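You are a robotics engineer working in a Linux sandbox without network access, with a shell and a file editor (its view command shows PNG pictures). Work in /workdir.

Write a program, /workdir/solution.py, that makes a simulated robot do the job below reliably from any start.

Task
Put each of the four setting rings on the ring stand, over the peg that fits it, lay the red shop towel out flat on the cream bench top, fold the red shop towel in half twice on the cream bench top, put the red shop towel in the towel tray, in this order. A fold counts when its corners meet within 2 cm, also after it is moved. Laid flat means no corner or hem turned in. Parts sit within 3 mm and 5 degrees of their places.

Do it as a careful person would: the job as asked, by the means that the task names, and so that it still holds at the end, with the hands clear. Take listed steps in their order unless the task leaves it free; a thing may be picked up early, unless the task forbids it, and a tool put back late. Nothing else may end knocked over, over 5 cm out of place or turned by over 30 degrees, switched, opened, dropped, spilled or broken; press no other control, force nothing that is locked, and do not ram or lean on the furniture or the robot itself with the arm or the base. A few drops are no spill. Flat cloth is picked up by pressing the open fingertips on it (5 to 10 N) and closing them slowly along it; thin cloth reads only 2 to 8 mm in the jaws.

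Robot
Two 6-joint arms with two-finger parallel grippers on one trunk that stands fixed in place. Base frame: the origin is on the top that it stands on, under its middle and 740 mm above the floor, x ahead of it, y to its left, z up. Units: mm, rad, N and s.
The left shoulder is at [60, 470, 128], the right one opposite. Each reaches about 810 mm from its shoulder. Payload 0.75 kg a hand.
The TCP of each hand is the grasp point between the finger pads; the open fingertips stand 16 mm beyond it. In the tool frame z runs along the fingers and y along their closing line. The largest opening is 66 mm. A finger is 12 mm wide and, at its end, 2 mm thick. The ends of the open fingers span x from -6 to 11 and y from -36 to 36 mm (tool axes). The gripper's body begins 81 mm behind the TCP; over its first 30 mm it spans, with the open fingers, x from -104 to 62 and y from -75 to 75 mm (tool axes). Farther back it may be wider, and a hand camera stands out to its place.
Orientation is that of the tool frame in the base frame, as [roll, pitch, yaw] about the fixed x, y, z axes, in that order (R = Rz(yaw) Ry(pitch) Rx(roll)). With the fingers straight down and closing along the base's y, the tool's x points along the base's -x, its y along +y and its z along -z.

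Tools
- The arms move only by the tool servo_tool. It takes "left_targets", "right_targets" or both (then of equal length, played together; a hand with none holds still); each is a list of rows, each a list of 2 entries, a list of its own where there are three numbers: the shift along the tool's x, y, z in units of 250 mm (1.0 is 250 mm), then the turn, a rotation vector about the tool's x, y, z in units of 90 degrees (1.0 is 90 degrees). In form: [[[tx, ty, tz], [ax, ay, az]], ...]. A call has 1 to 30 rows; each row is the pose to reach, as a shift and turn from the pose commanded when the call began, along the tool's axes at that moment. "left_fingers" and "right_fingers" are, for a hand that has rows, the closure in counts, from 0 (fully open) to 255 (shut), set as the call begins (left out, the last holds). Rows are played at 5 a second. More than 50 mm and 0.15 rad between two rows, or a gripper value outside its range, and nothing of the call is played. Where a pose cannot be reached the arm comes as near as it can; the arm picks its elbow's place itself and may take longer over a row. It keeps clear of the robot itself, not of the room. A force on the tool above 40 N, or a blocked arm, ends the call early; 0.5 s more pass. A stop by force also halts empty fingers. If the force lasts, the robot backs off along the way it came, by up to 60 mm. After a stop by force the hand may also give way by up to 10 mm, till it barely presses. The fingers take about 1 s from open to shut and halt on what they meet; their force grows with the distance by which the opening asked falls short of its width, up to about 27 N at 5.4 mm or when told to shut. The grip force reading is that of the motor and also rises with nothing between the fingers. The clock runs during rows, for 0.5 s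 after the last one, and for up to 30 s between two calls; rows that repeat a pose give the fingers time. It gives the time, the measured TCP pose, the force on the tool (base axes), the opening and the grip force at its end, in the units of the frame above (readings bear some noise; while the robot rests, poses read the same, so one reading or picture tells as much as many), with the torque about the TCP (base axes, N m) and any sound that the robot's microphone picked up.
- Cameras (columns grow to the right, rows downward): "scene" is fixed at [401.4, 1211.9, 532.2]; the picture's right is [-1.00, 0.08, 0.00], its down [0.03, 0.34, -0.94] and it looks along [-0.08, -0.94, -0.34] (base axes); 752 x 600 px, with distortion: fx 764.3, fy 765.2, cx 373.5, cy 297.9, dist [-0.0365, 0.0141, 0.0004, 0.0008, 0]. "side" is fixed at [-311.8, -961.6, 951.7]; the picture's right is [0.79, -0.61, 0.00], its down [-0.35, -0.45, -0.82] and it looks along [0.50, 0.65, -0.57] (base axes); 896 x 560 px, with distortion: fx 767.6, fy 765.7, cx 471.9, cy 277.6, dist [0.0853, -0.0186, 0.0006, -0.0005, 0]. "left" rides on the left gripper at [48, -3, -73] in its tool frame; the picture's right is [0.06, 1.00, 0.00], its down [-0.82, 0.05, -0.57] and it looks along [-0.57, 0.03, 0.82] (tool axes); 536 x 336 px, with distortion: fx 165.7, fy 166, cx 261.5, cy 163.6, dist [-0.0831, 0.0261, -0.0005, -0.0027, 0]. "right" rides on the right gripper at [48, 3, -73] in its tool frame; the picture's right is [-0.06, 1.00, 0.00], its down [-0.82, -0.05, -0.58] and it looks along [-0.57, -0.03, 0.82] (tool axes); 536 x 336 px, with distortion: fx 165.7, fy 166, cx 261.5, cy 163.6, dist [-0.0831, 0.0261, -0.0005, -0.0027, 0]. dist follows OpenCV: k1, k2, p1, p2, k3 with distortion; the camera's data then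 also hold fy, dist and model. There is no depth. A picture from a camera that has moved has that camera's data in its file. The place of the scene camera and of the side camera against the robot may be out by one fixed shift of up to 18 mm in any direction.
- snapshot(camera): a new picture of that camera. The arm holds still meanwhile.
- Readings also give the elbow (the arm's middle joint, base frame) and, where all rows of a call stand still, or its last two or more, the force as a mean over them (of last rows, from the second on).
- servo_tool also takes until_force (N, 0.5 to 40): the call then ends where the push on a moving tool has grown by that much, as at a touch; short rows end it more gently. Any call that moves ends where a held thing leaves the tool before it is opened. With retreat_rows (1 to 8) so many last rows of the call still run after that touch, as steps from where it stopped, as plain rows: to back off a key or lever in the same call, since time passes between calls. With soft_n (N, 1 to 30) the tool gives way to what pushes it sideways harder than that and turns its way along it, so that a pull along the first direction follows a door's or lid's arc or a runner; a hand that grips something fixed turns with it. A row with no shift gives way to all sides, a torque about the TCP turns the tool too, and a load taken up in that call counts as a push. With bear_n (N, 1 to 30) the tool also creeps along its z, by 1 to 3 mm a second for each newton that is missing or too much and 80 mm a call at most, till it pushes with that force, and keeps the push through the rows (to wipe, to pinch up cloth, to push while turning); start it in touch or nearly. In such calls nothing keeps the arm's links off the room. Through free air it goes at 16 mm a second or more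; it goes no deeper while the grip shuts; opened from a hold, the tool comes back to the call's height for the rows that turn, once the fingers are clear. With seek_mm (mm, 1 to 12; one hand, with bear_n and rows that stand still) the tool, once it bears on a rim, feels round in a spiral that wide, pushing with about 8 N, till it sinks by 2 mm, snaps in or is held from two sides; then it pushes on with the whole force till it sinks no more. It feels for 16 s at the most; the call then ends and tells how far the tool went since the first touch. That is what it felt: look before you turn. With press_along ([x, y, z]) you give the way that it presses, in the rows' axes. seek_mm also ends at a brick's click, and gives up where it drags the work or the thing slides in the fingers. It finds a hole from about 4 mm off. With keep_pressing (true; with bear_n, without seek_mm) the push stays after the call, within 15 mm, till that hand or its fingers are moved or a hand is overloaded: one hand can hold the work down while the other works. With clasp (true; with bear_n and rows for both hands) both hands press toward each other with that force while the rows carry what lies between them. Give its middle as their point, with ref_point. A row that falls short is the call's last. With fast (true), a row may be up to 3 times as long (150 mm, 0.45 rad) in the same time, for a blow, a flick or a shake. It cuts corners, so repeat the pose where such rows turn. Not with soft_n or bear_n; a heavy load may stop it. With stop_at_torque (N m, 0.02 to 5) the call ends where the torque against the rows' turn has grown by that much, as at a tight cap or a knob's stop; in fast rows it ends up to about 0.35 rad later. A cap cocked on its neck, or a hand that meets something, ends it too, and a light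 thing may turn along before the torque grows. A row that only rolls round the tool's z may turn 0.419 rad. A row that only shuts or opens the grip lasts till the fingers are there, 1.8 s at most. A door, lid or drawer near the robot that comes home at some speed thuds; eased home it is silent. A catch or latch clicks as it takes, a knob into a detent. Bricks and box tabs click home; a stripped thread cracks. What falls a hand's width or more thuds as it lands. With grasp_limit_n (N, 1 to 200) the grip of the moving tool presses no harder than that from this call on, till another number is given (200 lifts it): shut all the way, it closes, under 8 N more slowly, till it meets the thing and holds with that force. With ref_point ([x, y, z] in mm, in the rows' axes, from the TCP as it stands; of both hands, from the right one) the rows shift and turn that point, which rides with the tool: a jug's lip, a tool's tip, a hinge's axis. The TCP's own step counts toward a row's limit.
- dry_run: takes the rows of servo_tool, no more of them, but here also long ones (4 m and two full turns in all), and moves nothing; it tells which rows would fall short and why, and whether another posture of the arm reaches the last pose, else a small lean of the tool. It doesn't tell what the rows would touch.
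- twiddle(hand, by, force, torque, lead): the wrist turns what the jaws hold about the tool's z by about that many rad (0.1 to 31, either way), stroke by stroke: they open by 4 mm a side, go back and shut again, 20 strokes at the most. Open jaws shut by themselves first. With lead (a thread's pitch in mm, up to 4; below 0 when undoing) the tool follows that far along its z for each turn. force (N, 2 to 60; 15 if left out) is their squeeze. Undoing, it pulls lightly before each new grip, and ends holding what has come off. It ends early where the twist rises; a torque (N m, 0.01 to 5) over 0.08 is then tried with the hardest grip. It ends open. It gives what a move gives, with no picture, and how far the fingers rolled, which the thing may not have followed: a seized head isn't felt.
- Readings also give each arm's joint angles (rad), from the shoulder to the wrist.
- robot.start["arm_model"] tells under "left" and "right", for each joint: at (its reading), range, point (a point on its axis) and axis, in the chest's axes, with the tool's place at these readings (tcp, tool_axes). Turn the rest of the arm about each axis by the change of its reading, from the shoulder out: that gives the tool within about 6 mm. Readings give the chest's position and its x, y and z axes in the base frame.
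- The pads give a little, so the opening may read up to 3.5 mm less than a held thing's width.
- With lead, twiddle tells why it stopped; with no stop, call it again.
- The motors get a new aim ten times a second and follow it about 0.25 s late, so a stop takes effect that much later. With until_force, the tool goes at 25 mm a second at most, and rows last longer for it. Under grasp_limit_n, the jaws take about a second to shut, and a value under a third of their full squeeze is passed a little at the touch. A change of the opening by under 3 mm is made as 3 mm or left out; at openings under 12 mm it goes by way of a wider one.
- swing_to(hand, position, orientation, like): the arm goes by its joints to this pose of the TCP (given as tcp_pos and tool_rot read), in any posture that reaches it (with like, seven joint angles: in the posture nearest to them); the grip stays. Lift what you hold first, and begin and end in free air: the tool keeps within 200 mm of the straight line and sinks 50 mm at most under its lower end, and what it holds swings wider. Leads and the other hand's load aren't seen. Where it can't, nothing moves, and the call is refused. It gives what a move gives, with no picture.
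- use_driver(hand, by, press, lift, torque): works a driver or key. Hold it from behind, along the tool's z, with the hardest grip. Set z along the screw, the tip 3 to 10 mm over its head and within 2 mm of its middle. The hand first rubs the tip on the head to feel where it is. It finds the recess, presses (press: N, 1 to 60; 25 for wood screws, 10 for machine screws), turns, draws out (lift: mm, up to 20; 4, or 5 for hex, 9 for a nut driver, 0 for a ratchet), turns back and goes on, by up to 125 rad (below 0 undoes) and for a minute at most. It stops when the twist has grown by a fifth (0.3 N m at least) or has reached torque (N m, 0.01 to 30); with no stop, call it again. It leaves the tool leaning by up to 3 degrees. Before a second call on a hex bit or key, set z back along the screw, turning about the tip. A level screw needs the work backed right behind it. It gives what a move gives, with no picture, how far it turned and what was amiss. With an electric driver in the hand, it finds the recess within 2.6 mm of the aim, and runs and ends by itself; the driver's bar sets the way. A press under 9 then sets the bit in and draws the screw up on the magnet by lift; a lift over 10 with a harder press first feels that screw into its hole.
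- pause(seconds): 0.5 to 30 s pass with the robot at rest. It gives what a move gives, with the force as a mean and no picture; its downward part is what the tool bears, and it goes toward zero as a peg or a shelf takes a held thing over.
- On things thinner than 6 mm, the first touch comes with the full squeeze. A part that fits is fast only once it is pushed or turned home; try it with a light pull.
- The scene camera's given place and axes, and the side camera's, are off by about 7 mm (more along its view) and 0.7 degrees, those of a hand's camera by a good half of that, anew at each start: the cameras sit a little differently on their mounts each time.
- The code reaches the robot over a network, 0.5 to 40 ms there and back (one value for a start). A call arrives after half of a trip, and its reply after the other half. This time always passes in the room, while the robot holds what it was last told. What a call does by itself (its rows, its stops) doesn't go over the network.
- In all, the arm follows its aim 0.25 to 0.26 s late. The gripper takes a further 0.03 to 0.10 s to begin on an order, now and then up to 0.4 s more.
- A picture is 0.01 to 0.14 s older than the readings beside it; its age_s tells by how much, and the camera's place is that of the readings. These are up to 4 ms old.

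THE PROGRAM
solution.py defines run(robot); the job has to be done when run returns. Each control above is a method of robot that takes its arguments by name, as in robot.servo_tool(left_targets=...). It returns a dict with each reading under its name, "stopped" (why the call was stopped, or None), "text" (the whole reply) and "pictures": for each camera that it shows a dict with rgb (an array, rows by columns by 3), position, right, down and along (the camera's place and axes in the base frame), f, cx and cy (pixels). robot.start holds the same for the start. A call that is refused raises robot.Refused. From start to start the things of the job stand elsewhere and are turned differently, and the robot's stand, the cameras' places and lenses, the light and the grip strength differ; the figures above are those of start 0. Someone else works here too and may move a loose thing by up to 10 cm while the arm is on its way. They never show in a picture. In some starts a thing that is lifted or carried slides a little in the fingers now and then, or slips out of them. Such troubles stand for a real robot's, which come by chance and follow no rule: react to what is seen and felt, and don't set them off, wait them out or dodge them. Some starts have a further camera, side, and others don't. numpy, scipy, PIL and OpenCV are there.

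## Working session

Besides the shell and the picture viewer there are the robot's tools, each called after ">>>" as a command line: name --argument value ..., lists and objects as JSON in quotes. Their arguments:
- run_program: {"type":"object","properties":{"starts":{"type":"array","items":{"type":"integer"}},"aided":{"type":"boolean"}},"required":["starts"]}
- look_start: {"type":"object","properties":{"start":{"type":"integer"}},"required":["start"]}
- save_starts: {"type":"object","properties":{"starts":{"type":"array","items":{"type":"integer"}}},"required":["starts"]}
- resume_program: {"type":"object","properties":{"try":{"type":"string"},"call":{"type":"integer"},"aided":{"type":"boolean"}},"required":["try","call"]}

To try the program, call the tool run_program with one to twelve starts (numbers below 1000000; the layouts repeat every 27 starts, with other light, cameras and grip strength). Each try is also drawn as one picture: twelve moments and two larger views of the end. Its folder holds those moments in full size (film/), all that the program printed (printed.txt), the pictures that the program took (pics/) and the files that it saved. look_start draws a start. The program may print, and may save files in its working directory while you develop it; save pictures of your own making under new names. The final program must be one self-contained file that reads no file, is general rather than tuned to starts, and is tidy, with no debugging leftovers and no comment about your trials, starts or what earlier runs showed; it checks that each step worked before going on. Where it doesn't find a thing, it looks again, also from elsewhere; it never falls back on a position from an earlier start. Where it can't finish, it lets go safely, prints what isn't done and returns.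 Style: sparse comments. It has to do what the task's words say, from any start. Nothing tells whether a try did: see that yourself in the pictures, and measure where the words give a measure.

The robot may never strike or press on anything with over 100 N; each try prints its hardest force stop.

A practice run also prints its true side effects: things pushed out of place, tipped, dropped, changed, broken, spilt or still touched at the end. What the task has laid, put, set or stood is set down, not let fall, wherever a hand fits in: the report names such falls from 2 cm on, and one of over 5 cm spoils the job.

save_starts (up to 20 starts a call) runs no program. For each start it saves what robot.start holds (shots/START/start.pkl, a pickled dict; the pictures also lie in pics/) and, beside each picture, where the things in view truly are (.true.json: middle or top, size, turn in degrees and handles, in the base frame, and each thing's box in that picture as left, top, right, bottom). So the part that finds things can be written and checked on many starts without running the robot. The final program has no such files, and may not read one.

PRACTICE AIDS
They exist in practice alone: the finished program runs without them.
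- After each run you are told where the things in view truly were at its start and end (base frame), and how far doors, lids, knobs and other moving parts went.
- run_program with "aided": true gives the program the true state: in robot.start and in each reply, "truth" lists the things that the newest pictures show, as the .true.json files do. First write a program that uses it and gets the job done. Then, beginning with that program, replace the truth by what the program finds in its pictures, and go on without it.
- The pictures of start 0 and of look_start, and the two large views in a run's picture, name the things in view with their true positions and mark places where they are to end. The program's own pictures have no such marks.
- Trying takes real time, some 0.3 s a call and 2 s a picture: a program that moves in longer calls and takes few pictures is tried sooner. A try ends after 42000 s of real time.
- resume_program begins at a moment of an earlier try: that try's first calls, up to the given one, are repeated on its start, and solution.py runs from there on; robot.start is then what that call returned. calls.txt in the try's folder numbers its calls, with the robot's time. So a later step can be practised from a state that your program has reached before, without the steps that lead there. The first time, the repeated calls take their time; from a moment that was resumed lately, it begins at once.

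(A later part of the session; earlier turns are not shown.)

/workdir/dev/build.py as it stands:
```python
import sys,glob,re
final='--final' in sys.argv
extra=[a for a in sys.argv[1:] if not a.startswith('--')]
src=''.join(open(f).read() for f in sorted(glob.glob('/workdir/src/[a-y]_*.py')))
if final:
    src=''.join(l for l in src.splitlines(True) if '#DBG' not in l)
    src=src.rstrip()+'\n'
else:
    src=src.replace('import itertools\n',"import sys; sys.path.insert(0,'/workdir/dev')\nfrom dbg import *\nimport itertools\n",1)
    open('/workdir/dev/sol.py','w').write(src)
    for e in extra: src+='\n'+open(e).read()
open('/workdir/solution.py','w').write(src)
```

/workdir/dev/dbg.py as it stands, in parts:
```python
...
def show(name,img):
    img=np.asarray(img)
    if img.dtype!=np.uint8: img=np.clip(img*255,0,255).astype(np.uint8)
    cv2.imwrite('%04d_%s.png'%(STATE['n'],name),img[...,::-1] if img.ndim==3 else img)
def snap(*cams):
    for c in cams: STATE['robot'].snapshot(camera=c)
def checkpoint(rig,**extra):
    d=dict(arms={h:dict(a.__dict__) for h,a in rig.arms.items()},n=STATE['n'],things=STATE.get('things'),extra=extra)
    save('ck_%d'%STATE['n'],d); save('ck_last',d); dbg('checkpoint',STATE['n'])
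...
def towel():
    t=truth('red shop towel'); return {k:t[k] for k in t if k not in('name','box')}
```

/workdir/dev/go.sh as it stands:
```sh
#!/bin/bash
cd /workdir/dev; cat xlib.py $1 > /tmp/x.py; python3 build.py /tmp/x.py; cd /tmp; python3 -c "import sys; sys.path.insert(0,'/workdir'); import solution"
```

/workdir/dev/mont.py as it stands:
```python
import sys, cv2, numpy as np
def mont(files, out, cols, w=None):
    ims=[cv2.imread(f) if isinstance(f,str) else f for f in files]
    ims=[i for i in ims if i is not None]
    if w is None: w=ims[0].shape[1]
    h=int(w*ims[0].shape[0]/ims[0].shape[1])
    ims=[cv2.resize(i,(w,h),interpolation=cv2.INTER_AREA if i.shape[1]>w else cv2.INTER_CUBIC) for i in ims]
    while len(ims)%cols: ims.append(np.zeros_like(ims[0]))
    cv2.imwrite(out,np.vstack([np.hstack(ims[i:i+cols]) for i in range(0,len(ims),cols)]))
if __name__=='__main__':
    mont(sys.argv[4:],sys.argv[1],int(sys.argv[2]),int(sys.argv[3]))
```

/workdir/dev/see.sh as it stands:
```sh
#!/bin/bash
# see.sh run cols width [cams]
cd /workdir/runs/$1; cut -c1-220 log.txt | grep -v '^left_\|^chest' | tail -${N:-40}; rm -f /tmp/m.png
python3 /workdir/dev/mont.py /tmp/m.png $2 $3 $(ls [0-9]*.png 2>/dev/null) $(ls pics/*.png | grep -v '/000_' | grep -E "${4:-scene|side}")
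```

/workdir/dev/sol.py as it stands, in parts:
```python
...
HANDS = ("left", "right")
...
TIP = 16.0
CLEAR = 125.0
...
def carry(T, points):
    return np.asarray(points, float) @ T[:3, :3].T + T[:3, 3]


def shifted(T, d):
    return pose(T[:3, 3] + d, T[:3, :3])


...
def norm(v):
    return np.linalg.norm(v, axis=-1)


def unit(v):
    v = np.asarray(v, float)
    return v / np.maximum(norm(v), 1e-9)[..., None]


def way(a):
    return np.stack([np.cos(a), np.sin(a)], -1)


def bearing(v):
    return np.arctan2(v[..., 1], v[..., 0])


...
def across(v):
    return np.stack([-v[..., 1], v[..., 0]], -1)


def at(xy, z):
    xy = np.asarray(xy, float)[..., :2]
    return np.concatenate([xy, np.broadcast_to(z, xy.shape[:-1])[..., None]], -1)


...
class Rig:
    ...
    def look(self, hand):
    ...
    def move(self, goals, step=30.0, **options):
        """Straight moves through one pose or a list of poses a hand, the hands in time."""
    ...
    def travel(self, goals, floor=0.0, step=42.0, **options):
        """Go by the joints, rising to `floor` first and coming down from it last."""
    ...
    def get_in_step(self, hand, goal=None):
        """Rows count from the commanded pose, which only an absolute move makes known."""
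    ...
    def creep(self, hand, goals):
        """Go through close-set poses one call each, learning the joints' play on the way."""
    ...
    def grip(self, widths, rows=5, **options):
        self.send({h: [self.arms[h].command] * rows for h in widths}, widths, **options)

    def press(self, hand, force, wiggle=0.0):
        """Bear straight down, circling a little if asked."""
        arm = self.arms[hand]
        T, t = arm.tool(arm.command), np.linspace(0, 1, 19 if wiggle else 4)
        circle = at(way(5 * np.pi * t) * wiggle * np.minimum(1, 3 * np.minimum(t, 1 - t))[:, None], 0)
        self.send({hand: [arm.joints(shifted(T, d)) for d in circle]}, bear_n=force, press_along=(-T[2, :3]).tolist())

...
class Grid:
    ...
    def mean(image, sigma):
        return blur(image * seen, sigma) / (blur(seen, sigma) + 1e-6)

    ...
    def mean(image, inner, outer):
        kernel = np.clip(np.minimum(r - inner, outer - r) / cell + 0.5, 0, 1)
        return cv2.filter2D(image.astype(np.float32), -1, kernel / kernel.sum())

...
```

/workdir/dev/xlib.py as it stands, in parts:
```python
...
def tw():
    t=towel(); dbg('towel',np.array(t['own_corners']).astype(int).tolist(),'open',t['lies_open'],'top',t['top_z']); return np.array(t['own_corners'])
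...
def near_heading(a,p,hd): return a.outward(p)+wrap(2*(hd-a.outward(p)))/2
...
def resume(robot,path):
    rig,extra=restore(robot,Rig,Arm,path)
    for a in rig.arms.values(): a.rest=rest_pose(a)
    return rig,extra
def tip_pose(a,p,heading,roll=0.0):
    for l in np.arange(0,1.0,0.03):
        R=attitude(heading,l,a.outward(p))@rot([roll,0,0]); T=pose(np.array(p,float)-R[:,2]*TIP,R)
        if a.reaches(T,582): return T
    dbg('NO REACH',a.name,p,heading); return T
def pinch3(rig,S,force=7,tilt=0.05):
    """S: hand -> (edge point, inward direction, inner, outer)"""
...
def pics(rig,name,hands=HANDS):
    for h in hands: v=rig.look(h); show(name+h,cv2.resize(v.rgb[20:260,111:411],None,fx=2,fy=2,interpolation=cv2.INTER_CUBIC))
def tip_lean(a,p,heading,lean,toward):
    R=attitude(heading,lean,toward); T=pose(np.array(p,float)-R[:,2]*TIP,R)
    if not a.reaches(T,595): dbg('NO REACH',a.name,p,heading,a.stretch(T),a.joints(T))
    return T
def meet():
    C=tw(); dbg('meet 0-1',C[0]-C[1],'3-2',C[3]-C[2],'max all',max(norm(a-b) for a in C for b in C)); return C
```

View /tmp/m.png

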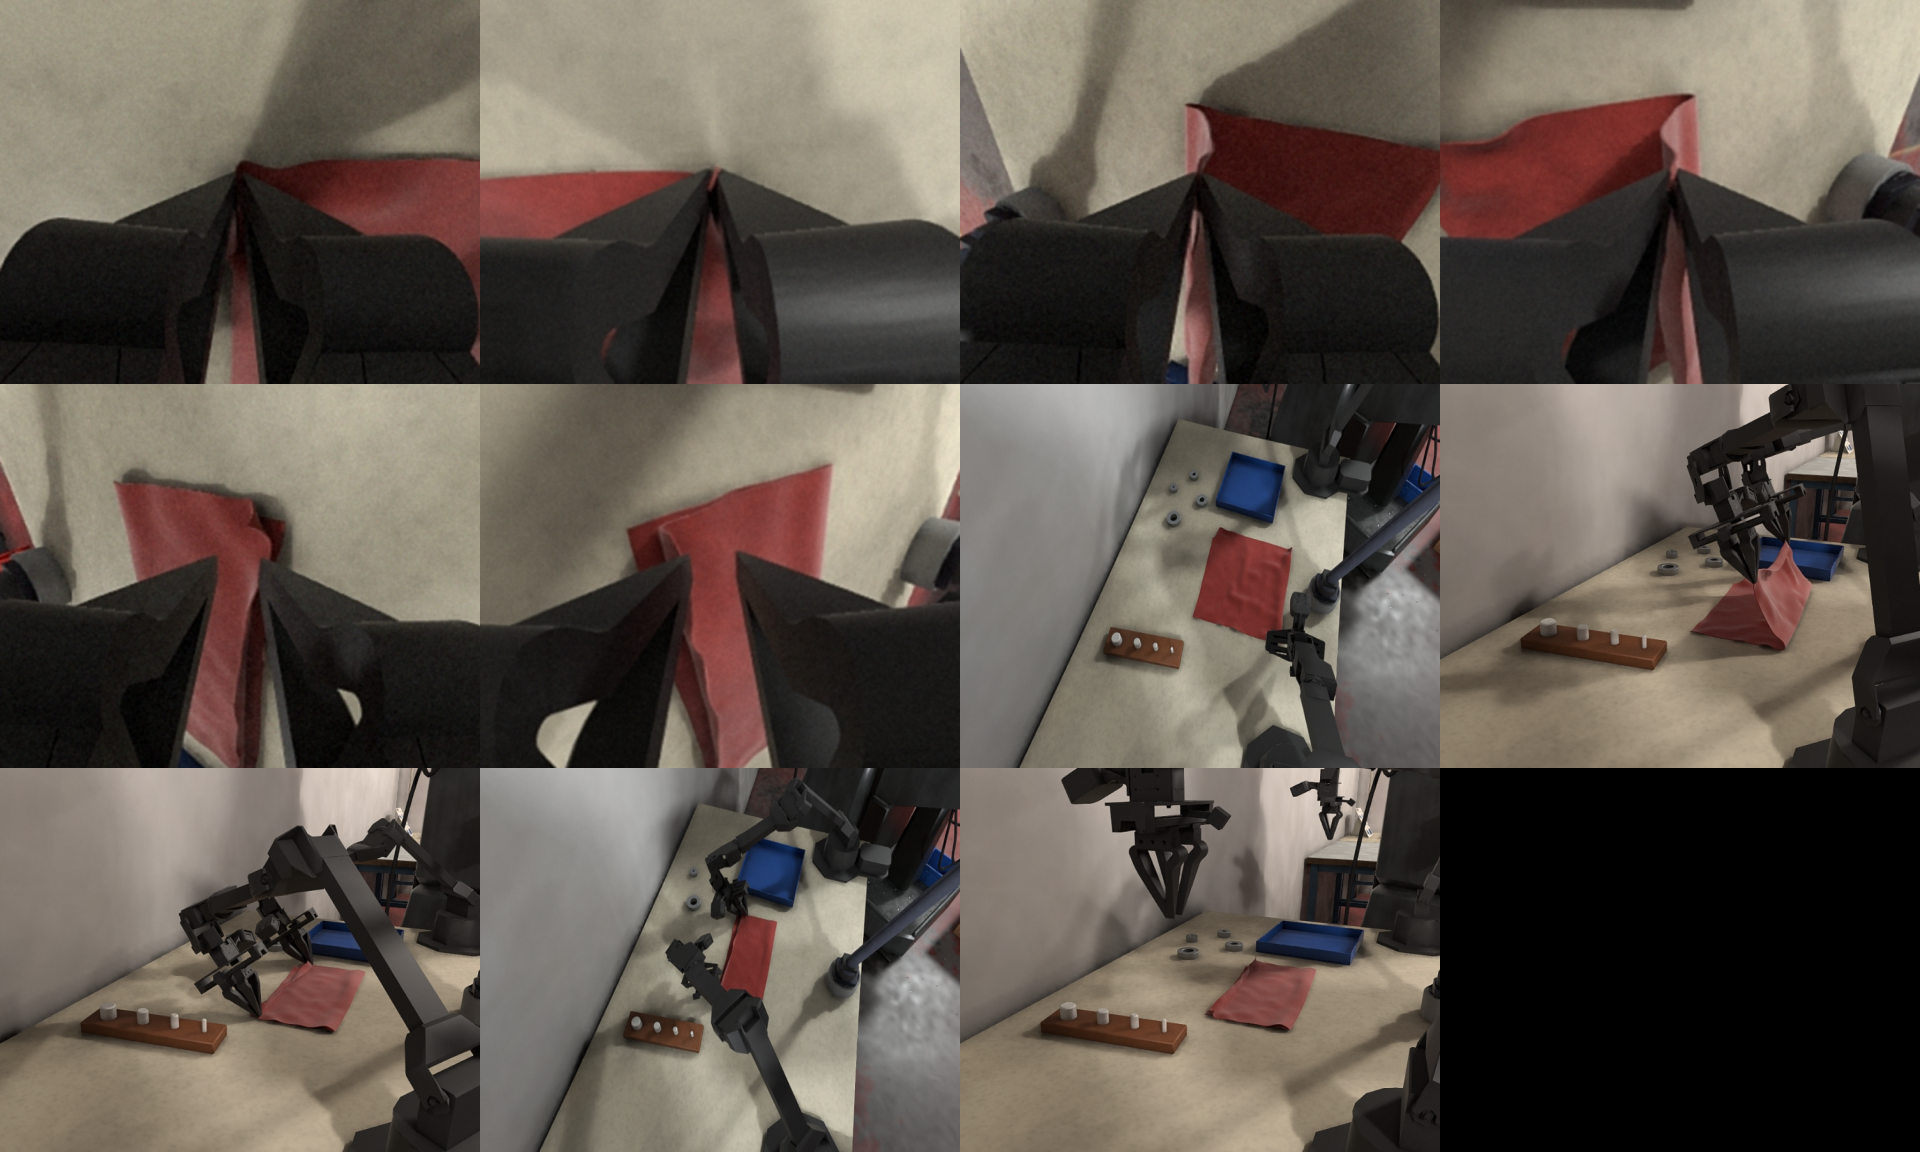

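```bash
cd /workdir && cat >> dev/xlib.py <<'E'
def pat(rig,h,p,heading,force=5,width=0):
    a=rig.arms[h]; T=tip_pose(a,at(p,0),heading)
    rig.travel({h:shifted(T,[0,0,45])},floor=90,widths={h:width}); rig.move({h:shifted(T,[0,0,8])},step=8)
    rig.press(h,force); dbg('pat',carry(a.true,[0,0,TIP])-at(p,0),a.force)
    rig.move({h:shifted(a.true,[0,0,40])},step=10); rig.get_in_step(h)
E
cat > dev/x_f2.py <<'E'
def run(robot):
    rig,_=resume(robot,'023_start10/ck_205'); A=rig.arms; off=np.array([-1.5,1])
    C=meet()[:,:2]+off
    pat(rig,'right',C[0]+[-6,8],np.pi/2); snap('side'); C=meet()[:,:2]+off; rig.travel({'right':A['right'].rest},floor=CLEAR)
    pat(rig,'left',C[3]+[-6,-8],-np.pi/2); snap('side'); C=meet()[:,:2]+off; checkpoint(rig)
    h='left'; u=np.array([0,-1.0]); e=C[2]+[-72,-3]; INNER=22
    M,H=pinch3(rig,{h:(e,u,INNER,5)}); pics(rig,'a',[h]); C=meet()[:,:2]+off
    rig.get_in_step(h,tip_pose(A[h],at(M[h]+u*4,15),H[h]))
    a,b=M[h],C[1]+[-72,0]-u*(INNER+3); r=norm(b-a)/2
    arc=lambda ts: {h:[tip_pose(A[h],at(a+(b-a)*(1-np.cos(np.pi*t))/2,8+0.75*r*np.sin(np.pi*t)),H[h]) for t in ts]}
    rig.move(arc([0.15,0.26,0.37,0.48,0.6]),step=20); snap('scene'); meet(); pics(rig,'b',[h])
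    rig.move(arc([0.7,0.8,0.9,0.95,1.0]),step=14); snap('scene'); meet(); pics(rig,'c',[h]); checkpoint(rig)
    rig.grip({h:30}); meet(); rig.move({h:shifted(A[h].true,[0,0,50])},step=10); pics(rig,'d',[h])
    rig.travel({h:A[h].rest for h in HANDS},floor=CLEAR); snap('scene','side'); meet(); checkpoint(rig)
E
dev/go.sh x_f2.py
```

```text
(no output)
```

>>> resume_program --try "023_start10" --call 205 --aided true

```text
start 10: the program ran to its end; ended at 368 s after 32 calls; force stops 0; side effects: none; picture: runs/024_start10/film.png
truly, at the start (base frame, mm): ring stand middle [523.0, 306.0, 21.0], turned 7.0 degrees; tiny setting ring middle [628.0, -235.0, 8.0], turned -108.0 degrees; small setting ring middle [564.0, -315.0, 8.0], turned 28.0 degrees; middle setting ring middle [498.0, -215.0, 8.0], turned 88.0 degrees; large setting ring middle [581.0, -113.0, 8.0], turned 62.0 degrees; red shop towel middle [303.0, 429.0, 20.0], its own corners [[286.0, 424.0, 1.0], [237.0, 378.0, 16.0], [253.0, 390.0, 19.0], [338.0, 532.0, 1.0]], 22% lying open; cream bench top top [335.0, 30.0, 0.0], turned -90.0 degrees; towel tray top [320.0, -320.0, 4.0], turned -90.0 degrees; towel tray middle [320.0, -320.0, 15.0], turned -90.0 degrees
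truly, at the end (base frame, mm): ring stand middle [523.0, 306.0, 21.0], turned 7.0 degrees; tiny setting ring middle [628.0, -235.0, 8.0], turned -108.0 degrees; small setting ring middle [564.0, -315.0, 8.0], turned 28.0 degrees; middle setting ring middle [498.0, -215.0, 8.0], turned 88.0 degrees; large setting ring middle [581.0, -113.0, 8.0], turned 62.0 degrees; red shop towel middle [344.0, -21.0, 8.0], its own corners [[407.0, -117.0, 19.0], [411.0, -119.0, 1.0], [454.0, 53.0, 1.0], [327.0, -33.0, 14.0]], 32% lying open; cream bench top top [335.0, 30.0, 0.0], turned -90.0 degrees; towel tray top [319.0, -331.0, 4.0], turned -92.0 degrees; towel tray middle [319.0, -331.0, 15.0], turned -92.0 degrees
```

```bash
cd /workdir; dev/see.sh 024_start10 4 480
```

```text
[205 314s] towel [[411, -130, 22], [423, -129, 1], [412, 176, 2], [394, 172, 12]] open 0.51 top 22.00
[205 314s] meet 0-1 [-12.  -1.  21.] 3-2 [-18.  -4.  10.] max all 306.65
[208 322s] pat [1.94 1.92 1.48] [0.88 0.88 6.89]
[211 325s] towel [[417, -130, 20], [423, -130, 1], [412, 177, 2], [394, 172, 12]] open 0.51 top 21.00
[211 325s] meet 0-1 [-6.  0. 19.] 3-2 [-18.  -5.  10.] max all 307.57
[215 337s] pat [ 1.51 -2.39  2.53] [ 0.29 -0.64  6.33]
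[218 340s] towel [[416, -130, 20], [423, -130, 1], [410, 179, 2], [393, 174, 12]] open 0.51 top 21.00
[218 340s] meet 0-1 [-7.  0. 19.] 3-2 [-17.  -5.  10.] max all 309.58
[218 340s] checkpoint 218
[222 348s] pressed left [ 2.39 -2.85  2.42] [0.22 0.29 8.69] tips z [1.6  3.25] y.n -1.00
[223 351s] shut left [ 1.48 -2.14  2.74] w 2.00
[224 351s] towel [[412, -118, 20], [418, -119, 1], [400, 185, 1], [383, 172, 13]] open 0.48 top 21.00
[224 351s] meet 0-1 [-6.  1. 19.] 3-2 [-17. -13.  12.] max all 304.53
[227 355s] towel [[411, -117, 21], [418, -118, 1], [442, 111, 1], [330, 25, 49]] open 0.37 top 115.00
[227 355s] meet 0-1 [-7.  1. 20.] 3-2 [-112.  -86.   48.] max all 230.97
[230 358s] towel [[412, -126, 19], [415, -127, 1], [450, 51, 1], [330, -50, 14]] open 0.31 top 42.00
[230 358s] meet 0-1 [-3.  1. 18.] 3-2 [-120. -101.   13.] max all 181.93
[231 358s] checkpoint 231
[232 360s] towel [[408, -118, 20], [412, -120, 1], [452, 53, 1], [329, -40, 14]] open 0.31 top 40.00
[232 360s] meet 0-1 [-4.  2. 19.] 3-2 [-123.  -93.   13.] max all 177.59
[237 368s] towel [[407, -117, 19], [411, -119, 1], [454, 53, 1], [327, -33, 14]] open 0.32 top 39.00
[237 368s] meet 0-1 [-4.  2. 18.] 3-2 [-127.  -86.   13.] max all 177.29
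[237 368s] checkpoint 237
```

View /tmp/m.png

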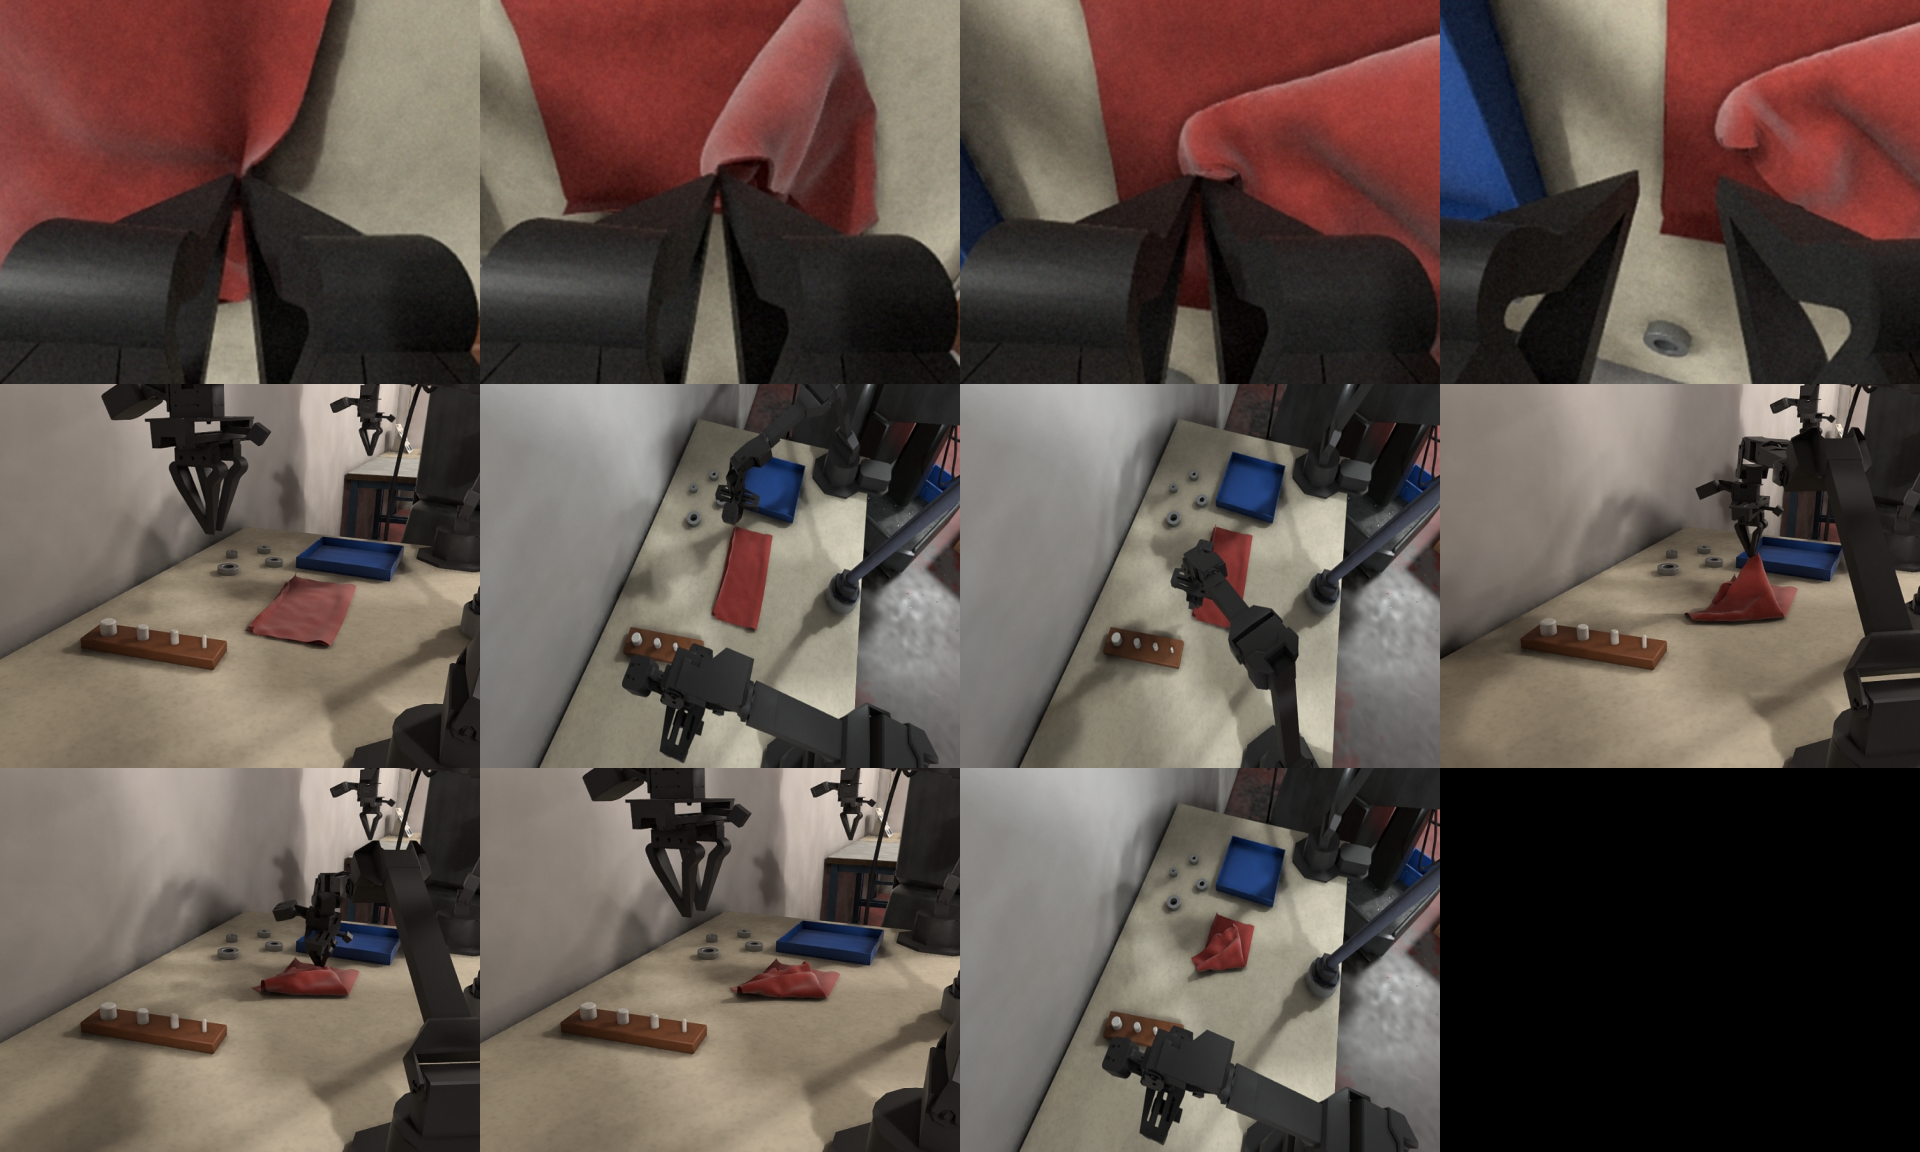

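```bash
cd /workdir && cat > dev/x_f3.py <<'E'
def run(robot):
    rig,_=resume(robot,'024_start10/ck_218'); A=rig.arms; off=np.array([-1.5,1])
    C=meet()[:,:2]+off
    def side_look(h,p,hd,name):
        T=tip_lean(A[h],at(p-way(hd)*25,22),hd,0.5,hd); rig.travel({h:T},floor=70,widths={h:66}); v=rig.look(h); show(name,cv2.resize(v.rgb[40:200,161:361],None,fx=3,fy=3,interpolation=cv2.INTER_CUBIC))
    rig.travel({'left':A['left'].rest},floor=CLEAR)
    h='right'; side_look(h,C[0],np.pi/2,'r0')
    P=lambda d,z: tip_pose(A[h],at(C[0]+d,z),np.pi/2)
    rig.travel({h:P([-30,5],30)},floor=70,widths={h:0}); rig.creep(h,[P([-30,5],z) for z in (15,8,5)]); meet()
    for d in (-10,0,10,20):
        rig.creep(h,[P([d,5],5)]); snap('scene'); meet()
    rig.move({h:P([20,5],50)},step=10); snap('scene'); C=meet()[:,:2]+off; side_look(h,C[0],np.pi/2,'r1')
    rig.travel({h:A[h].rest},floor=CLEAR)
    h='left'; side_look(h,C[3],-np.pi/2,'l0')
    for k in range(2):
        T=tip_pose(A[h],at(C[3]+[0,-3],0),-np.pi/2)
        rig.travel({h:shifted(T,[-8,0,35])},floor=60,widths={h:0}); rig.creep(h,[shifted(T,d) for d in ([-8,0,20],[-3,0,10],[0,0,5])]); rig.press(h,5); snap('scene'); meet()
        rig.move({h:shifted(A[h].true,[0,0,40])},step=10); rig.get_in_step(h); snap('scene'); C=meet()[:,:2]+off
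    side_look(h,C[3],-np.pi/2,'l1')
E
dev/go.sh x_f3.py
```

```text
(no output)
```

>>> resume_program --try "024_start10" --call 218 --aided true

```text
start 10: the program ran to its end; ended at 394 s after 42 calls; force stops 0; side effects: none; picture: runs/025_start10/film.png
truly, at the start (base frame, mm): ring stand middle [523.0, 306.0, 21.0], turned 7.0 degrees; tiny setting ring middle [628.0, -235.0, 8.0], turned -108.0 degrees; small setting ring middle [564.0, -315.0, 8.0], turned 28.0 degrees; middle setting ring middle [498.0, -215.0, 8.0], turned 88.0 degrees; large setting ring middle [581.0, -113.0, 8.0], turned 62.0 degrees; red shop towel middle [303.0, 429.0, 20.0], its own corners [[286.0, 424.0, 1.0], [237.0, 378.0, 16.0], [253.0, 390.0, 19.0], [338.0, 532.0, 1.0]], 22% lying open; cream bench top top [335.0, 30.0, 0.0], turned -90.0 degrees; towel tray top [320.0, -320.0, 4.0], turned -90.0 degrees; towel tray middle [320.0, -320.0, 15.0], turned -90.0 degrees
truly, at the end (base frame, mm): ring stand middle [523.0, 306.0, 21.0], turned 7.0 degrees; tiny setting ring middle [628.0, -235.0, 8.0], turned -108.0 degrees; small setting ring middle [564.0, -315.0, 8.0], turned 28.0 degrees; middle setting ring middle [498.0, -215.0, 8.0], turned 88.0 degrees; large setting ring middle [581.0, -113.0, 8.0], turned 62.0 degrees; red shop towel middle [357.0, 15.0, 3.0], its own corners [[450.0, -126.0, 20.0], [456.0, -127.0, 1.0], [411.0, 177.0, 1.0], [396.0, 170.0, 11.0]], 51% lying open; cream bench top top [335.0, 30.0, 0.0], turned -90.0 degrees; towel tray top [319.0, -331.0, 4.0], turned -92.0 degrees; towel tray middle [319.0, -331.0, 15.0], turned -92.0 degrees
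```

```bash
cd /workdir; N=70 dev/see.sh 025_start10 4 400 nothing | grep -v creep
```

```text
[218 340s] towel [[416, -130, 20], [423, -130, 1], [410, 179, 2], [393, 174, 12]] open 0.51 top 21.00
[218 340s] meet 0-1 [-7.  0. 19.] 3-2 [-17.  -5.  10.] max all 309.58
[225 354s] towel [[415, -130, 21], [423, -130, 1], [410, 179, 2], [393, 174, 12]] open 0.51 top 21.00
[225 354s] meet 0-1 [-8.  0. 20.] 3-2 [-17.  -5.  10.] max all 309.62
[227 356s] towel [[420, -130, 17], [427, -130, 1], [410, 179, 2], [393, 174, 11]] open 0.52 top 19.00
[227 356s] meet 0-1 [-7.  0. 16.] 3-2 [-17.  -5.   9.] max all 309.53
[229 357s] towel [[432, -130, 17], [438, -129, 1], [408, 179, 2], [391, 173, 11]] open 0.51 top 18.00
[229 357s] meet 0-1 [-6. -1. 16.] 3-2 [-17.  -6.   9.] max all 310.29
[231 358s] towel [[439, -127, 17], [446, -127, 1], [406, 179, 2], [390, 173, 11]] open 0.51 top 19.00
[231 358s] meet 0-1 [-7.  0. 16.] 3-2 [-16.  -6.   9.] max all 308.60
[233 359s] towel [[451, -127, 16], [457, -126, 1], [404, 179, 2], [388, 172, 11]] open 0.51 top 18.00
[233 359s] meet 0-1 [-6. -1. 15.] 3-2 [-16.  -7.   9.] max all 309.90
[235 361s] towel [[450, -126, 20], [456, -126, 1], [404, 179, 2], [388, 172, 12]] open 0.51 top 21.00
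[235 361s] meet 0-1 [-6.  0. 19.] 3-2 [-16.  -7.  10.] max all 309.40
[246 380s] towel [[450, -126, 20], [456, -126, 1], [410, 175, 1], [397, 168, 2]] open 0.51 top 21.00
[246 380s] meet 0-1 [-6.  0. 19.] 3-2 [-13.  -7.   1.] max all 304.49
[249 383s] towel [[450, -126, 20], [456, -126, 1], [408, 177, 1], [394, 170, 11]] open 0.51 top 21.00
[249 383s] meet 0-1 [-6.  0. 19.] 3-2 [-14.  -7.  10.] max all 306.78
[255 389s] towel [[450, -126, 20], [456, -126, 1], [414, 174, 1], [400, 165, 2]] open 0.51 top 21.00
[255 389s] meet 0-1 [-6.  0. 19.] 3-2 [-14.  -9.   1.] max all 302.93
[258 392s] towel [[450, -126, 20], [456, -127, 1], [411, 177, 1], [396, 170, 11]] open 0.51 top 21.00
[258 392s] meet 0-1 [-6.  1. 19.] 3-2 [-15.  -7.  10.] max all 307.31
```

View /tmp/m.png

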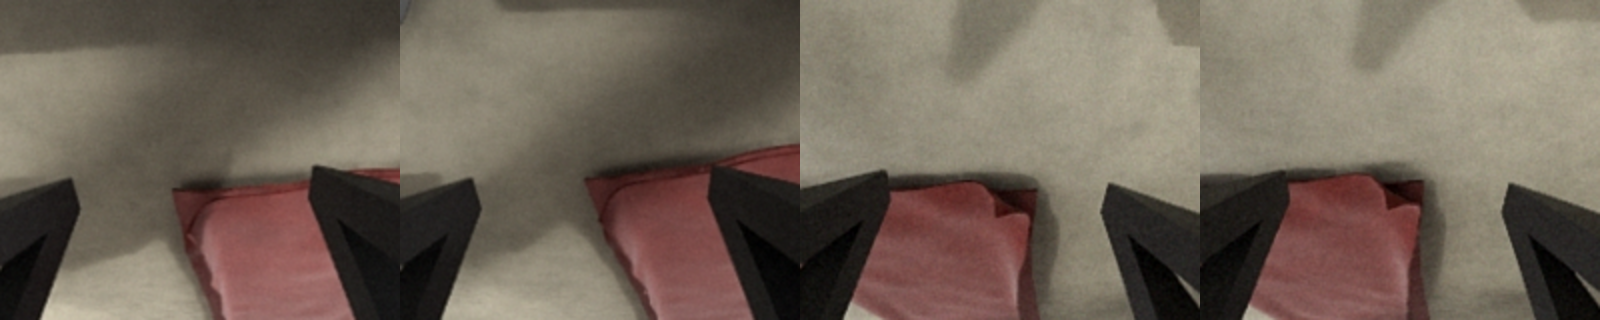

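```bash
cd /workdir && cat >> dev/xlib.py <<'E'
def gather(rig,S,W=26,force=7):
    """S: hand -> (point, heading)"""
    T={h:tip_pose(rig.arms[h],at(p,0),hd) for h,(p,hd) in S.items()}
    rig.travel({h:shifted(T[h],[0,0,55]) for h in S},floor=110,widths={h:W for h in S})
    for h in S: rig.creep(h,[shifted(T[h],[0,0,z]) for z in (25,14,7)])
    rig.grip({h:W for h in S},rows=5,bear_n=force)
    for h in S: dbg('pressed',h,carry(rig.arms[h].true,[0,0,TIP])-at(S[h][0],0),rig.arms[h].force, 'tips z',carry(rig.arms[h].true,[[0,W/2,TIP],[0,-W/2,TIP]])[:,2])
    rig.grip({h:0 for h in S},rows=6,bear_n=force)
    for h in S: dbg('shut',h,carry(rig.arms[h].true,[0,0,TIP])-at(S[h][0],0),'w',rig.arms[h].width)
    for h in S: rig.get_in_step(h,shifted(T[h],[0,0,15]))
def meet4():
    C=tw(); dbg('rel',(C-C.mean(0)*[1,1,0]).round().tolist(),'max xy',max(norm((a-b)[:2]) for a in C for b in C),'max 3d',max(norm(a-b) for a in C for b in C)); return C
E
cat > dev/x_f4.py <<'E'
def run(robot):
    rig,_=resume(robot,'013_start10/ck_181'); A=rig.arms; off=np.array([-1.5,1])
    snap('side'); C=tw()[:,:2]+off
    P={'left':(C[2]+C[3])/2+[0,-14],'right':(C[0]+C[1])/2+[0,14]}; H={'left':-np.pi/2,'right':np.pi/2}
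    gather(rig,{h:(P[h],H[h]) for h in HANDS}); pics(rig,'a'); tw()
    G=lambda pts: {h:[tip_pose(A[h],at(P[h]+[dx,0],z),H[h]) for dx,z in pts] for h in HANDS}
    rig.move(G([(0,80),(-40,175)]),step=20); snap('scene'); meet(); checkpoint(rig)
    rig.move(G([(0,150),(60,90),(110,35),(140,12)]),step=20); snap('scene'); meet()
    rig.grip({h:24 for h in HANDS}); rig.move({h:shifted(A[h].true,[0,0,50]) for h in HANDS},step=10); pics(rig,'c')
    rig.travel({h:A[h].rest for h in HANDS},floor=CLEAR); snap('scene','side'); C=meet()[:,:2]+off; checkpoint(rig)
    h='right'; u=unit((C[2]+C[3])/2-(C[0]+C[1])/2); c=C.mean(0)-across(u)*70; hd=near_heading(A[h],c,bearing(across(u)))
    gather(rig,{h:(c,hd)},W=40); pics(rig,'d',[h]); tw()
    G=lambda pts: {h:[tip_pose(A[h],at(c+u*d,z),hd) for d,z in pts]}
    rig.move(G([(0,80),(20,175)]),step=20); snap('scene','side'); meet4(); checkpoint(rig)
    rig.move(G([(-10,150),(-70,90),(-120,35),(-150,14)]),step=20); snap('scene'); meet4()
    rig.grip({h:24}); rig.move({h:shifted(A[h].true,[0,0,50])},step=10); pics(rig,'e',[h])
    rig.travel({h:A[h].rest for h in HANDS},floor=CLEAR); snap('scene','side'); meet4(); checkpoint(rig)
E
dev/go.sh x_f4.py
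```

```text
(no output)
```

>>> resume_program --try "013_start10" --call 181 --aided true

```text
start 10: the program crashed; ended at 304 s after 12 calls; force stops 0; side effects: none; picture: runs/026_start10/film.png
truly, at the start (base frame, mm): ring stand middle [523.0, 306.0, 21.0], turned 7.0 degrees; tiny setting ring middle [628.0, -235.0, 8.0], turned -108.0 degrees; small setting ring middle [564.0, -315.0, 8.0], turned 28.0 degrees; middle setting ring middle [498.0, -215.0, 8.0], turned 88.0 degrees; large setting ring middle [581.0, -113.0, 8.0], turned 62.0 degrees; red shop towel middle [303.0, 429.0, 20.0], its own corners [[286.0, 424.0, 1.0], [237.0, 378.0, 16.0], [253.0, 390.0, 19.0], [338.0, 532.0, 1.0]], 22% lying open; cream bench top top [335.0, 30.0, 0.0], turned -90.0 degrees; towel tray top [320.0, -320.0, 4.0], turned -90.0 degrees; towel tray middle [320.0, -320.0, 15.0], turned -90.0 degrees
truly, at the end (base frame, mm): ring stand middle [523.0, 306.0, 21.0], turned 7.0 degrees; tiny setting ring middle [628.0, -235.0, 8.0], turned -108.0 degrees; small setting ring middle [564.0, -315.0, 8.0], turned 28.0 degrees; middle setting ring middle [498.0, -215.0, 8.0], turned 88.0 degrees; large setting ring middle [581.0, -113.0, 8.0], turned 62.0 degrees; red shop towel middle [255.0, 20.0, 3.0], its own corners [[106.0, -135.0, 1.0], [396.0, -130.0, 1.0], [407.0, 176.0, 3.0], [104.0, 170.0, 1.0]], 93% lying open; cream bench top top [335.0, 30.0, 0.0], turned -90.0 degrees; towel tray top [319.0, -331.0, 4.0], turned -92.0 degrees; towel tray middle [319.0, -331.0, 15.0], turned -92.0 degrees
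Traceback (most recent call last):
  File "solution.py", line 1336, in run
    gather(rig,{h:(P[h],H[h]) for h in HANDS}); pics(rig,'a'); tw()
    ~~~~~~^^^^^^^^^^^^^^^^^^^^^^^^^^^^^^^^^^^^
  File "solution.py", line 1329, in gather
    for h in S: rig.get_in_step(h,shifted(T[h],[0,0,15]))
                ~~~~~~~~~~~~~~~^^^^^^^^^^^^^^^^^^^^^^^^^^
  File "solution.py", line 354, in get_in_step
    raise Trouble(self.stopped)
<run_path>.Trouble: stopped (right hand): the held thing left the tool; the commanded pose is now the measured one
```

```bash
cd /workdir; N=70 dev/see.sh 026_start10 4 440 | grep -v creep
```

```text
[182 285s] towel [[115, -133, 1], [402, -128, 1], [405, 181, 3], [98, 168, 1]] open 0.92 top 17.00
[190 300s] pressed left [ 1.36 -3.16  1.58] [-0.18  0.03  7.3 ] tips z [1.67 1.5 ]
[190 300s] pressed right [1.37 2.94 1.13] [0.02 0.51 7.88] tips z [1.04 1.22]
[191 302s] shut left [ 0.32 -1.02  1.71] w 0.00
[191 302s] shut right [0.17 2.34 1.15] w 0.00
```

View /tmp/m.png

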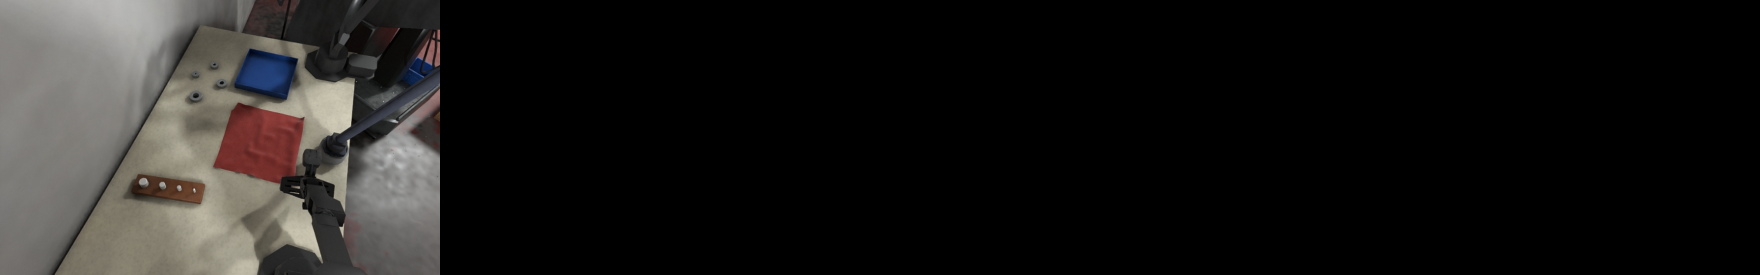

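```bash
cd /workdir && cat > dev/x_f5.py <<'E'
def run(robot):
    rig,_=resume(robot,'013_start10/ck_181'); A=rig.arms; off=np.array([-1.5,1])
    rig.travel({h:A[h].rest for h in HANDS},floor=CLEAR)
    h='left'; a=A[h]
    for k,(f,inset,W,force,lim) in enumerate([(0.5,14,40,7,None),(0.3,14,66,7,None),(0.7,14,26,7,5),(0.5,80,40,7,None),(0.3,80,40,10,5),(0.7,80,66,10,None),(0.5,150,30,12,None),(0.3,150,40,4,None)]):
        snap('scene'); C0=np.array(towel()['own_corners'])[:,:2]+off
        p=C0[3]+(C0[2]-C0[3])*f+[0,-inset]; T=tip_pose(a,at(p,0),-np.pi/2)
        rig.travel({h:shifted(T,[0,0,30])},floor=60,widths={h:W}); rig.move({h:shifted(T,[0,0,7])},step=8)
        rig.grip({h:W},rows=5,bear_n=force); F=a.force[2]
        rig.grip({h:0},rows=12 if lim else 7,bear_n=force,grasp_limit_n=lim or 200); w=a.width
        v=rig.look(h); show('g%d'%k,cv2.resize(v.rgb[40:200,161:361],None,fx=3,fy=3,interpolation=cv2.INTER_CUBIC))
        C1=np.array(towel()['own_corners'])[:,:2]+off; top=towel()['top_z']
        rig.grip({h:W},rows=4,grasp_limit_n=200)
        try: rig.get_in_step(h,shifted(T,[0,0,40]))
        except Trouble as t: dbg(t)
        snap('scene'); C2=np.array(towel()['own_corners'])[:,:2]+off
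        dbg((f,inset,W,force,lim),'F',F,'w',w,'dx held',(C1-C0)[:,0],'top',top,'after',(C2-C0)[:,0],towel()['top_z'],towel()['lies_open'])
    snap('side')
E
dev/go.sh x_f5.py
```

```text
(no output)
```

>>> resume_program --try "013_start10" --call 181 --aided true

```text
start 10: the program ran to its end; ended at 409 s after 74 calls; force stops 0; side effects: none; picture: runs/027_start10/film.png
truly, at the start (base frame, mm): ring stand middle [523.0, 306.0, 21.0], turned 7.0 degrees; tiny setting ring middle [628.0, -235.0, 8.0], turned -108.0 degrees; small setting ring middle [564.0, -315.0, 8.0], turned 28.0 degrees; middle setting ring middle [498.0, -215.0, 8.0], turned 88.0 degrees; large setting ring middle [581.0, -113.0, 8.0], turned 62.0 degrees; red shop towel middle [303.0, 429.0, 20.0], its own corners [[286.0, 424.0, 1.0], [237.0, 378.0, 16.0], [253.0, 390.0, 19.0], [338.0, 532.0, 1.0]], 22% lying open; cream bench top top [335.0, 30.0, 0.0], turned -90.0 degrees; towel tray top [320.0, -320.0, 4.0], turned -90.0 degrees; towel tray middle [320.0, -320.0, 15.0], turned -90.0 degrees
truly, at the end (base frame, mm): ring stand middle [523.0, 306.0, 21.0], turned 7.0 degrees; tiny setting ring middle [628.0, -235.0, 8.0], turned -108.0 degrees; small setting ring middle [564.0, -315.0, 8.0], turned 28.0 degrees; middle setting ring middle [498.0, -215.0, 8.0], turned 88.0 degrees; large setting ring middle [581.0, -113.0, 8.0], turned 62.0 degrees; red shop towel middle [238.0, 43.0, 4.0], its own corners [[130.0, -127.0, 1.0], [395.0, -81.0, 2.0], [349.0, 220.0, 2.0], [91.0, 182.0, 1.0]], 84% lying open; cream bench top top [335.0, 30.0, 0.0], turned -90.0 degrees; towel tray top [319.0, -331.0, 4.0], turned -92.0 degrees; towel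 tray middle [319.0, -331.0, 15.0], turned -92.0 degrees
```

```bash
cd /workdir; N=70 dev/see.sh 027_start10 5 360 side | grep -v creep
```

```text
[191 306s] (0.5, 14, 40, 7, None) F 8.85 w 2.60 dx held [  1.   0. -16.  18.] top 17.00 after [ 1.  0. -2.  0.] 17.00 0.91
[200 321s] (0.3, 14, 66, 7, None) F 9.97 w 3.30 dx held [ 10.  -4. -28.  34.] top 20.00 after [ 10.  -4. -24.   0.] 18.00 0.88
[209 336s] (0.7, 14, 26, 7, 5) F 8.61 w 14.90 dx held [  1.   0. -14.  -7.] top 16.00 after [ 1.  1. -4. -8.] 16.00 0.89
[218 351s] (0.5, 80, 40, 7, None) F 8.07 w 2.60 dx held [  3.  -1. -32.  14.] top 33.00 after [  3.   1. -10.  -5.] 21.00 0.89
[227 364s] (0.3, 80, 40, 10, 5) F 9.76 w 7.30 dx held [ 0. -1. -1. 15.] top 22.00 after [ -1.  -3.  -3. -12.] 15.00 0.90
[236 379s] (0.7, 80, 66, 10, None) F 12.26 w 2.60 dx held [  2.   2. -28.  18.] top 30.00 after [ 2.  3.  1. 13.] 16.00 0.88
[245 394s] (0.5, 150, 30, 12, None) F 12.62 w 2.00 dx held [  5. -10. -24.  22.] top 21.00 after [  5.  -7. -18.   8.] 17.00 0.83
[254 409s] (0.3, 150, 40, 4, None) F 5.95 w 2.60 dx held [-8.  1.  2. -1.] top 18.00 after [-6.  2.  4. -3.] 18.00 0.84
```

View /tmp/m.png

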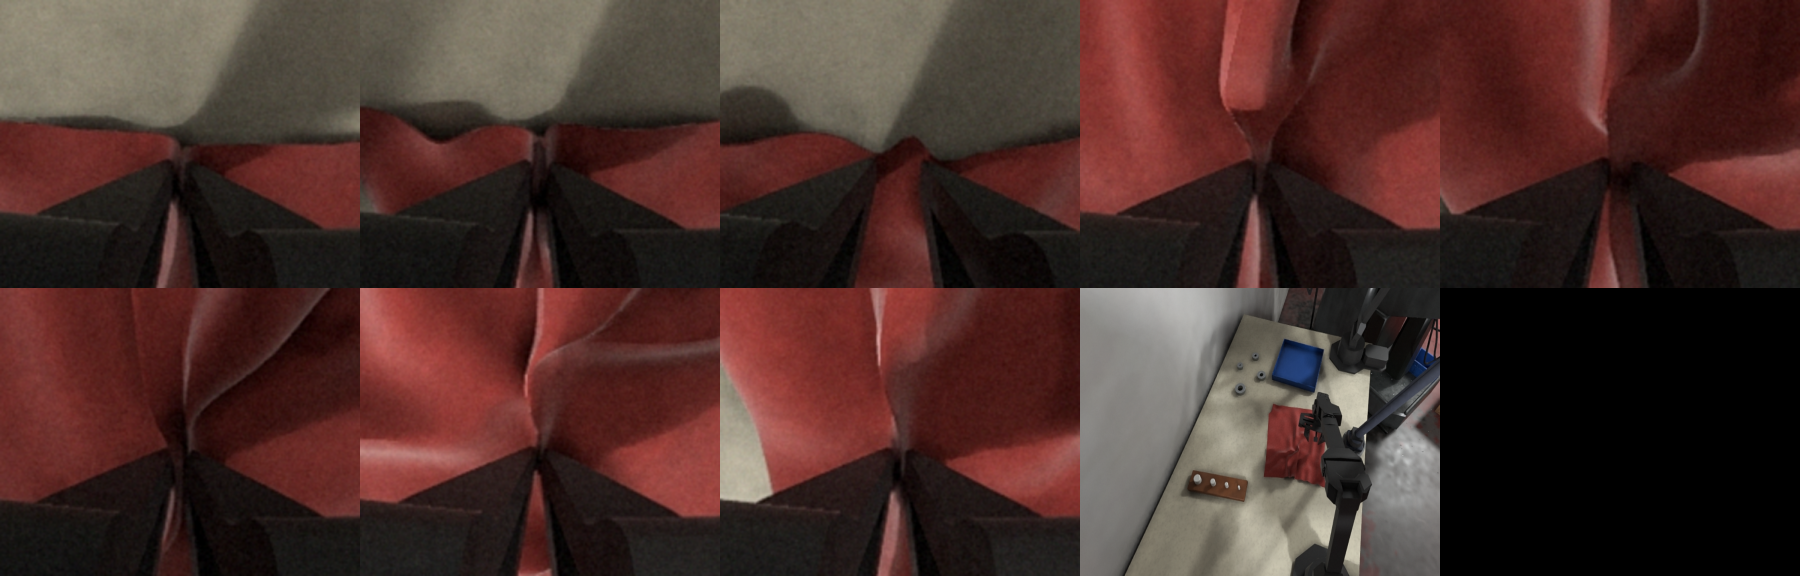

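```bash
cd /workdir && sed -i 's/def gather(rig,S,W=26/def gather(rig,S,W=42/' dev/xlib.py && sed -i 's/W=40)/W=50)/' dev/x_f4.py && dev/go.sh x_f4.py
```

```text
(no output)
```

>>> resume_program --try "013_start10" --call 181 --aided true

```text
start 10: the program ran to its end; ended at 350 s after 44 calls; force stops 0; side effects: none; picture: runs/028_start10/film.png
truly, at the start (base frame, mm): ring stand middle [523.0, 306.0, 21.0], turned 7.0 degrees; tiny setting ring middle [628.0, -235.0, 8.0], turned -108.0 degrees; small setting ring middle [564.0, -315.0, 8.0], turned 28.0 degrees; middle setting ring middle [498.0, -215.0, 8.0], turned 88.0 degrees; large setting ring middle [581.0, -113.0, 8.0], turned 62.0 degrees; red shop towel middle [303.0, 429.0, 20.0], its own corners [[286.0, 424.0, 1.0], [237.0, 378.0, 16.0], [253.0, 390.0, 19.0], [338.0, 532.0, 1.0]], 22% lying open; cream bench top top [335.0, 30.0, 0.0], turned -90.0 degrees; towel tray top [320.0, -320.0, 4.0], turned -90.0 degrees; towel tray middle [320.0, -320.0, 15.0], turned -90.0 degrees
truly, at the end (base frame, mm): ring stand middle [523.0, 306.0, 21.0], turned 7.0 degrees; tiny setting ring middle [628.0, -235.0, 8.0], turned -108.0 degrees; small setting ring middle [564.0, -315.0, 8.0], turned 28.0 degrees; middle setting ring middle [498.0, -215.0, 8.0], turned 88.0 degrees; large setting ring middle [581.0, -113.0, 8.0], turned 62.0 degrees; red shop towel middle [344.0, -63.0, 13.0], its own corners [[278.0, -60.0, 1.0], [279.0, 9.0, 1.0], [264.0, -3.0, 1.0], [266.0, -1.0, 2.0]], 23% lying open; cream bench top top [335.0, 30.0, 0.0], turned -90.0 degrees; towel tray top [319.0, -331.0, 4.0], turned -92.0 degrees; towel tray middle [319.0, -331.0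, 15.0], turned -92.0 degrees
```

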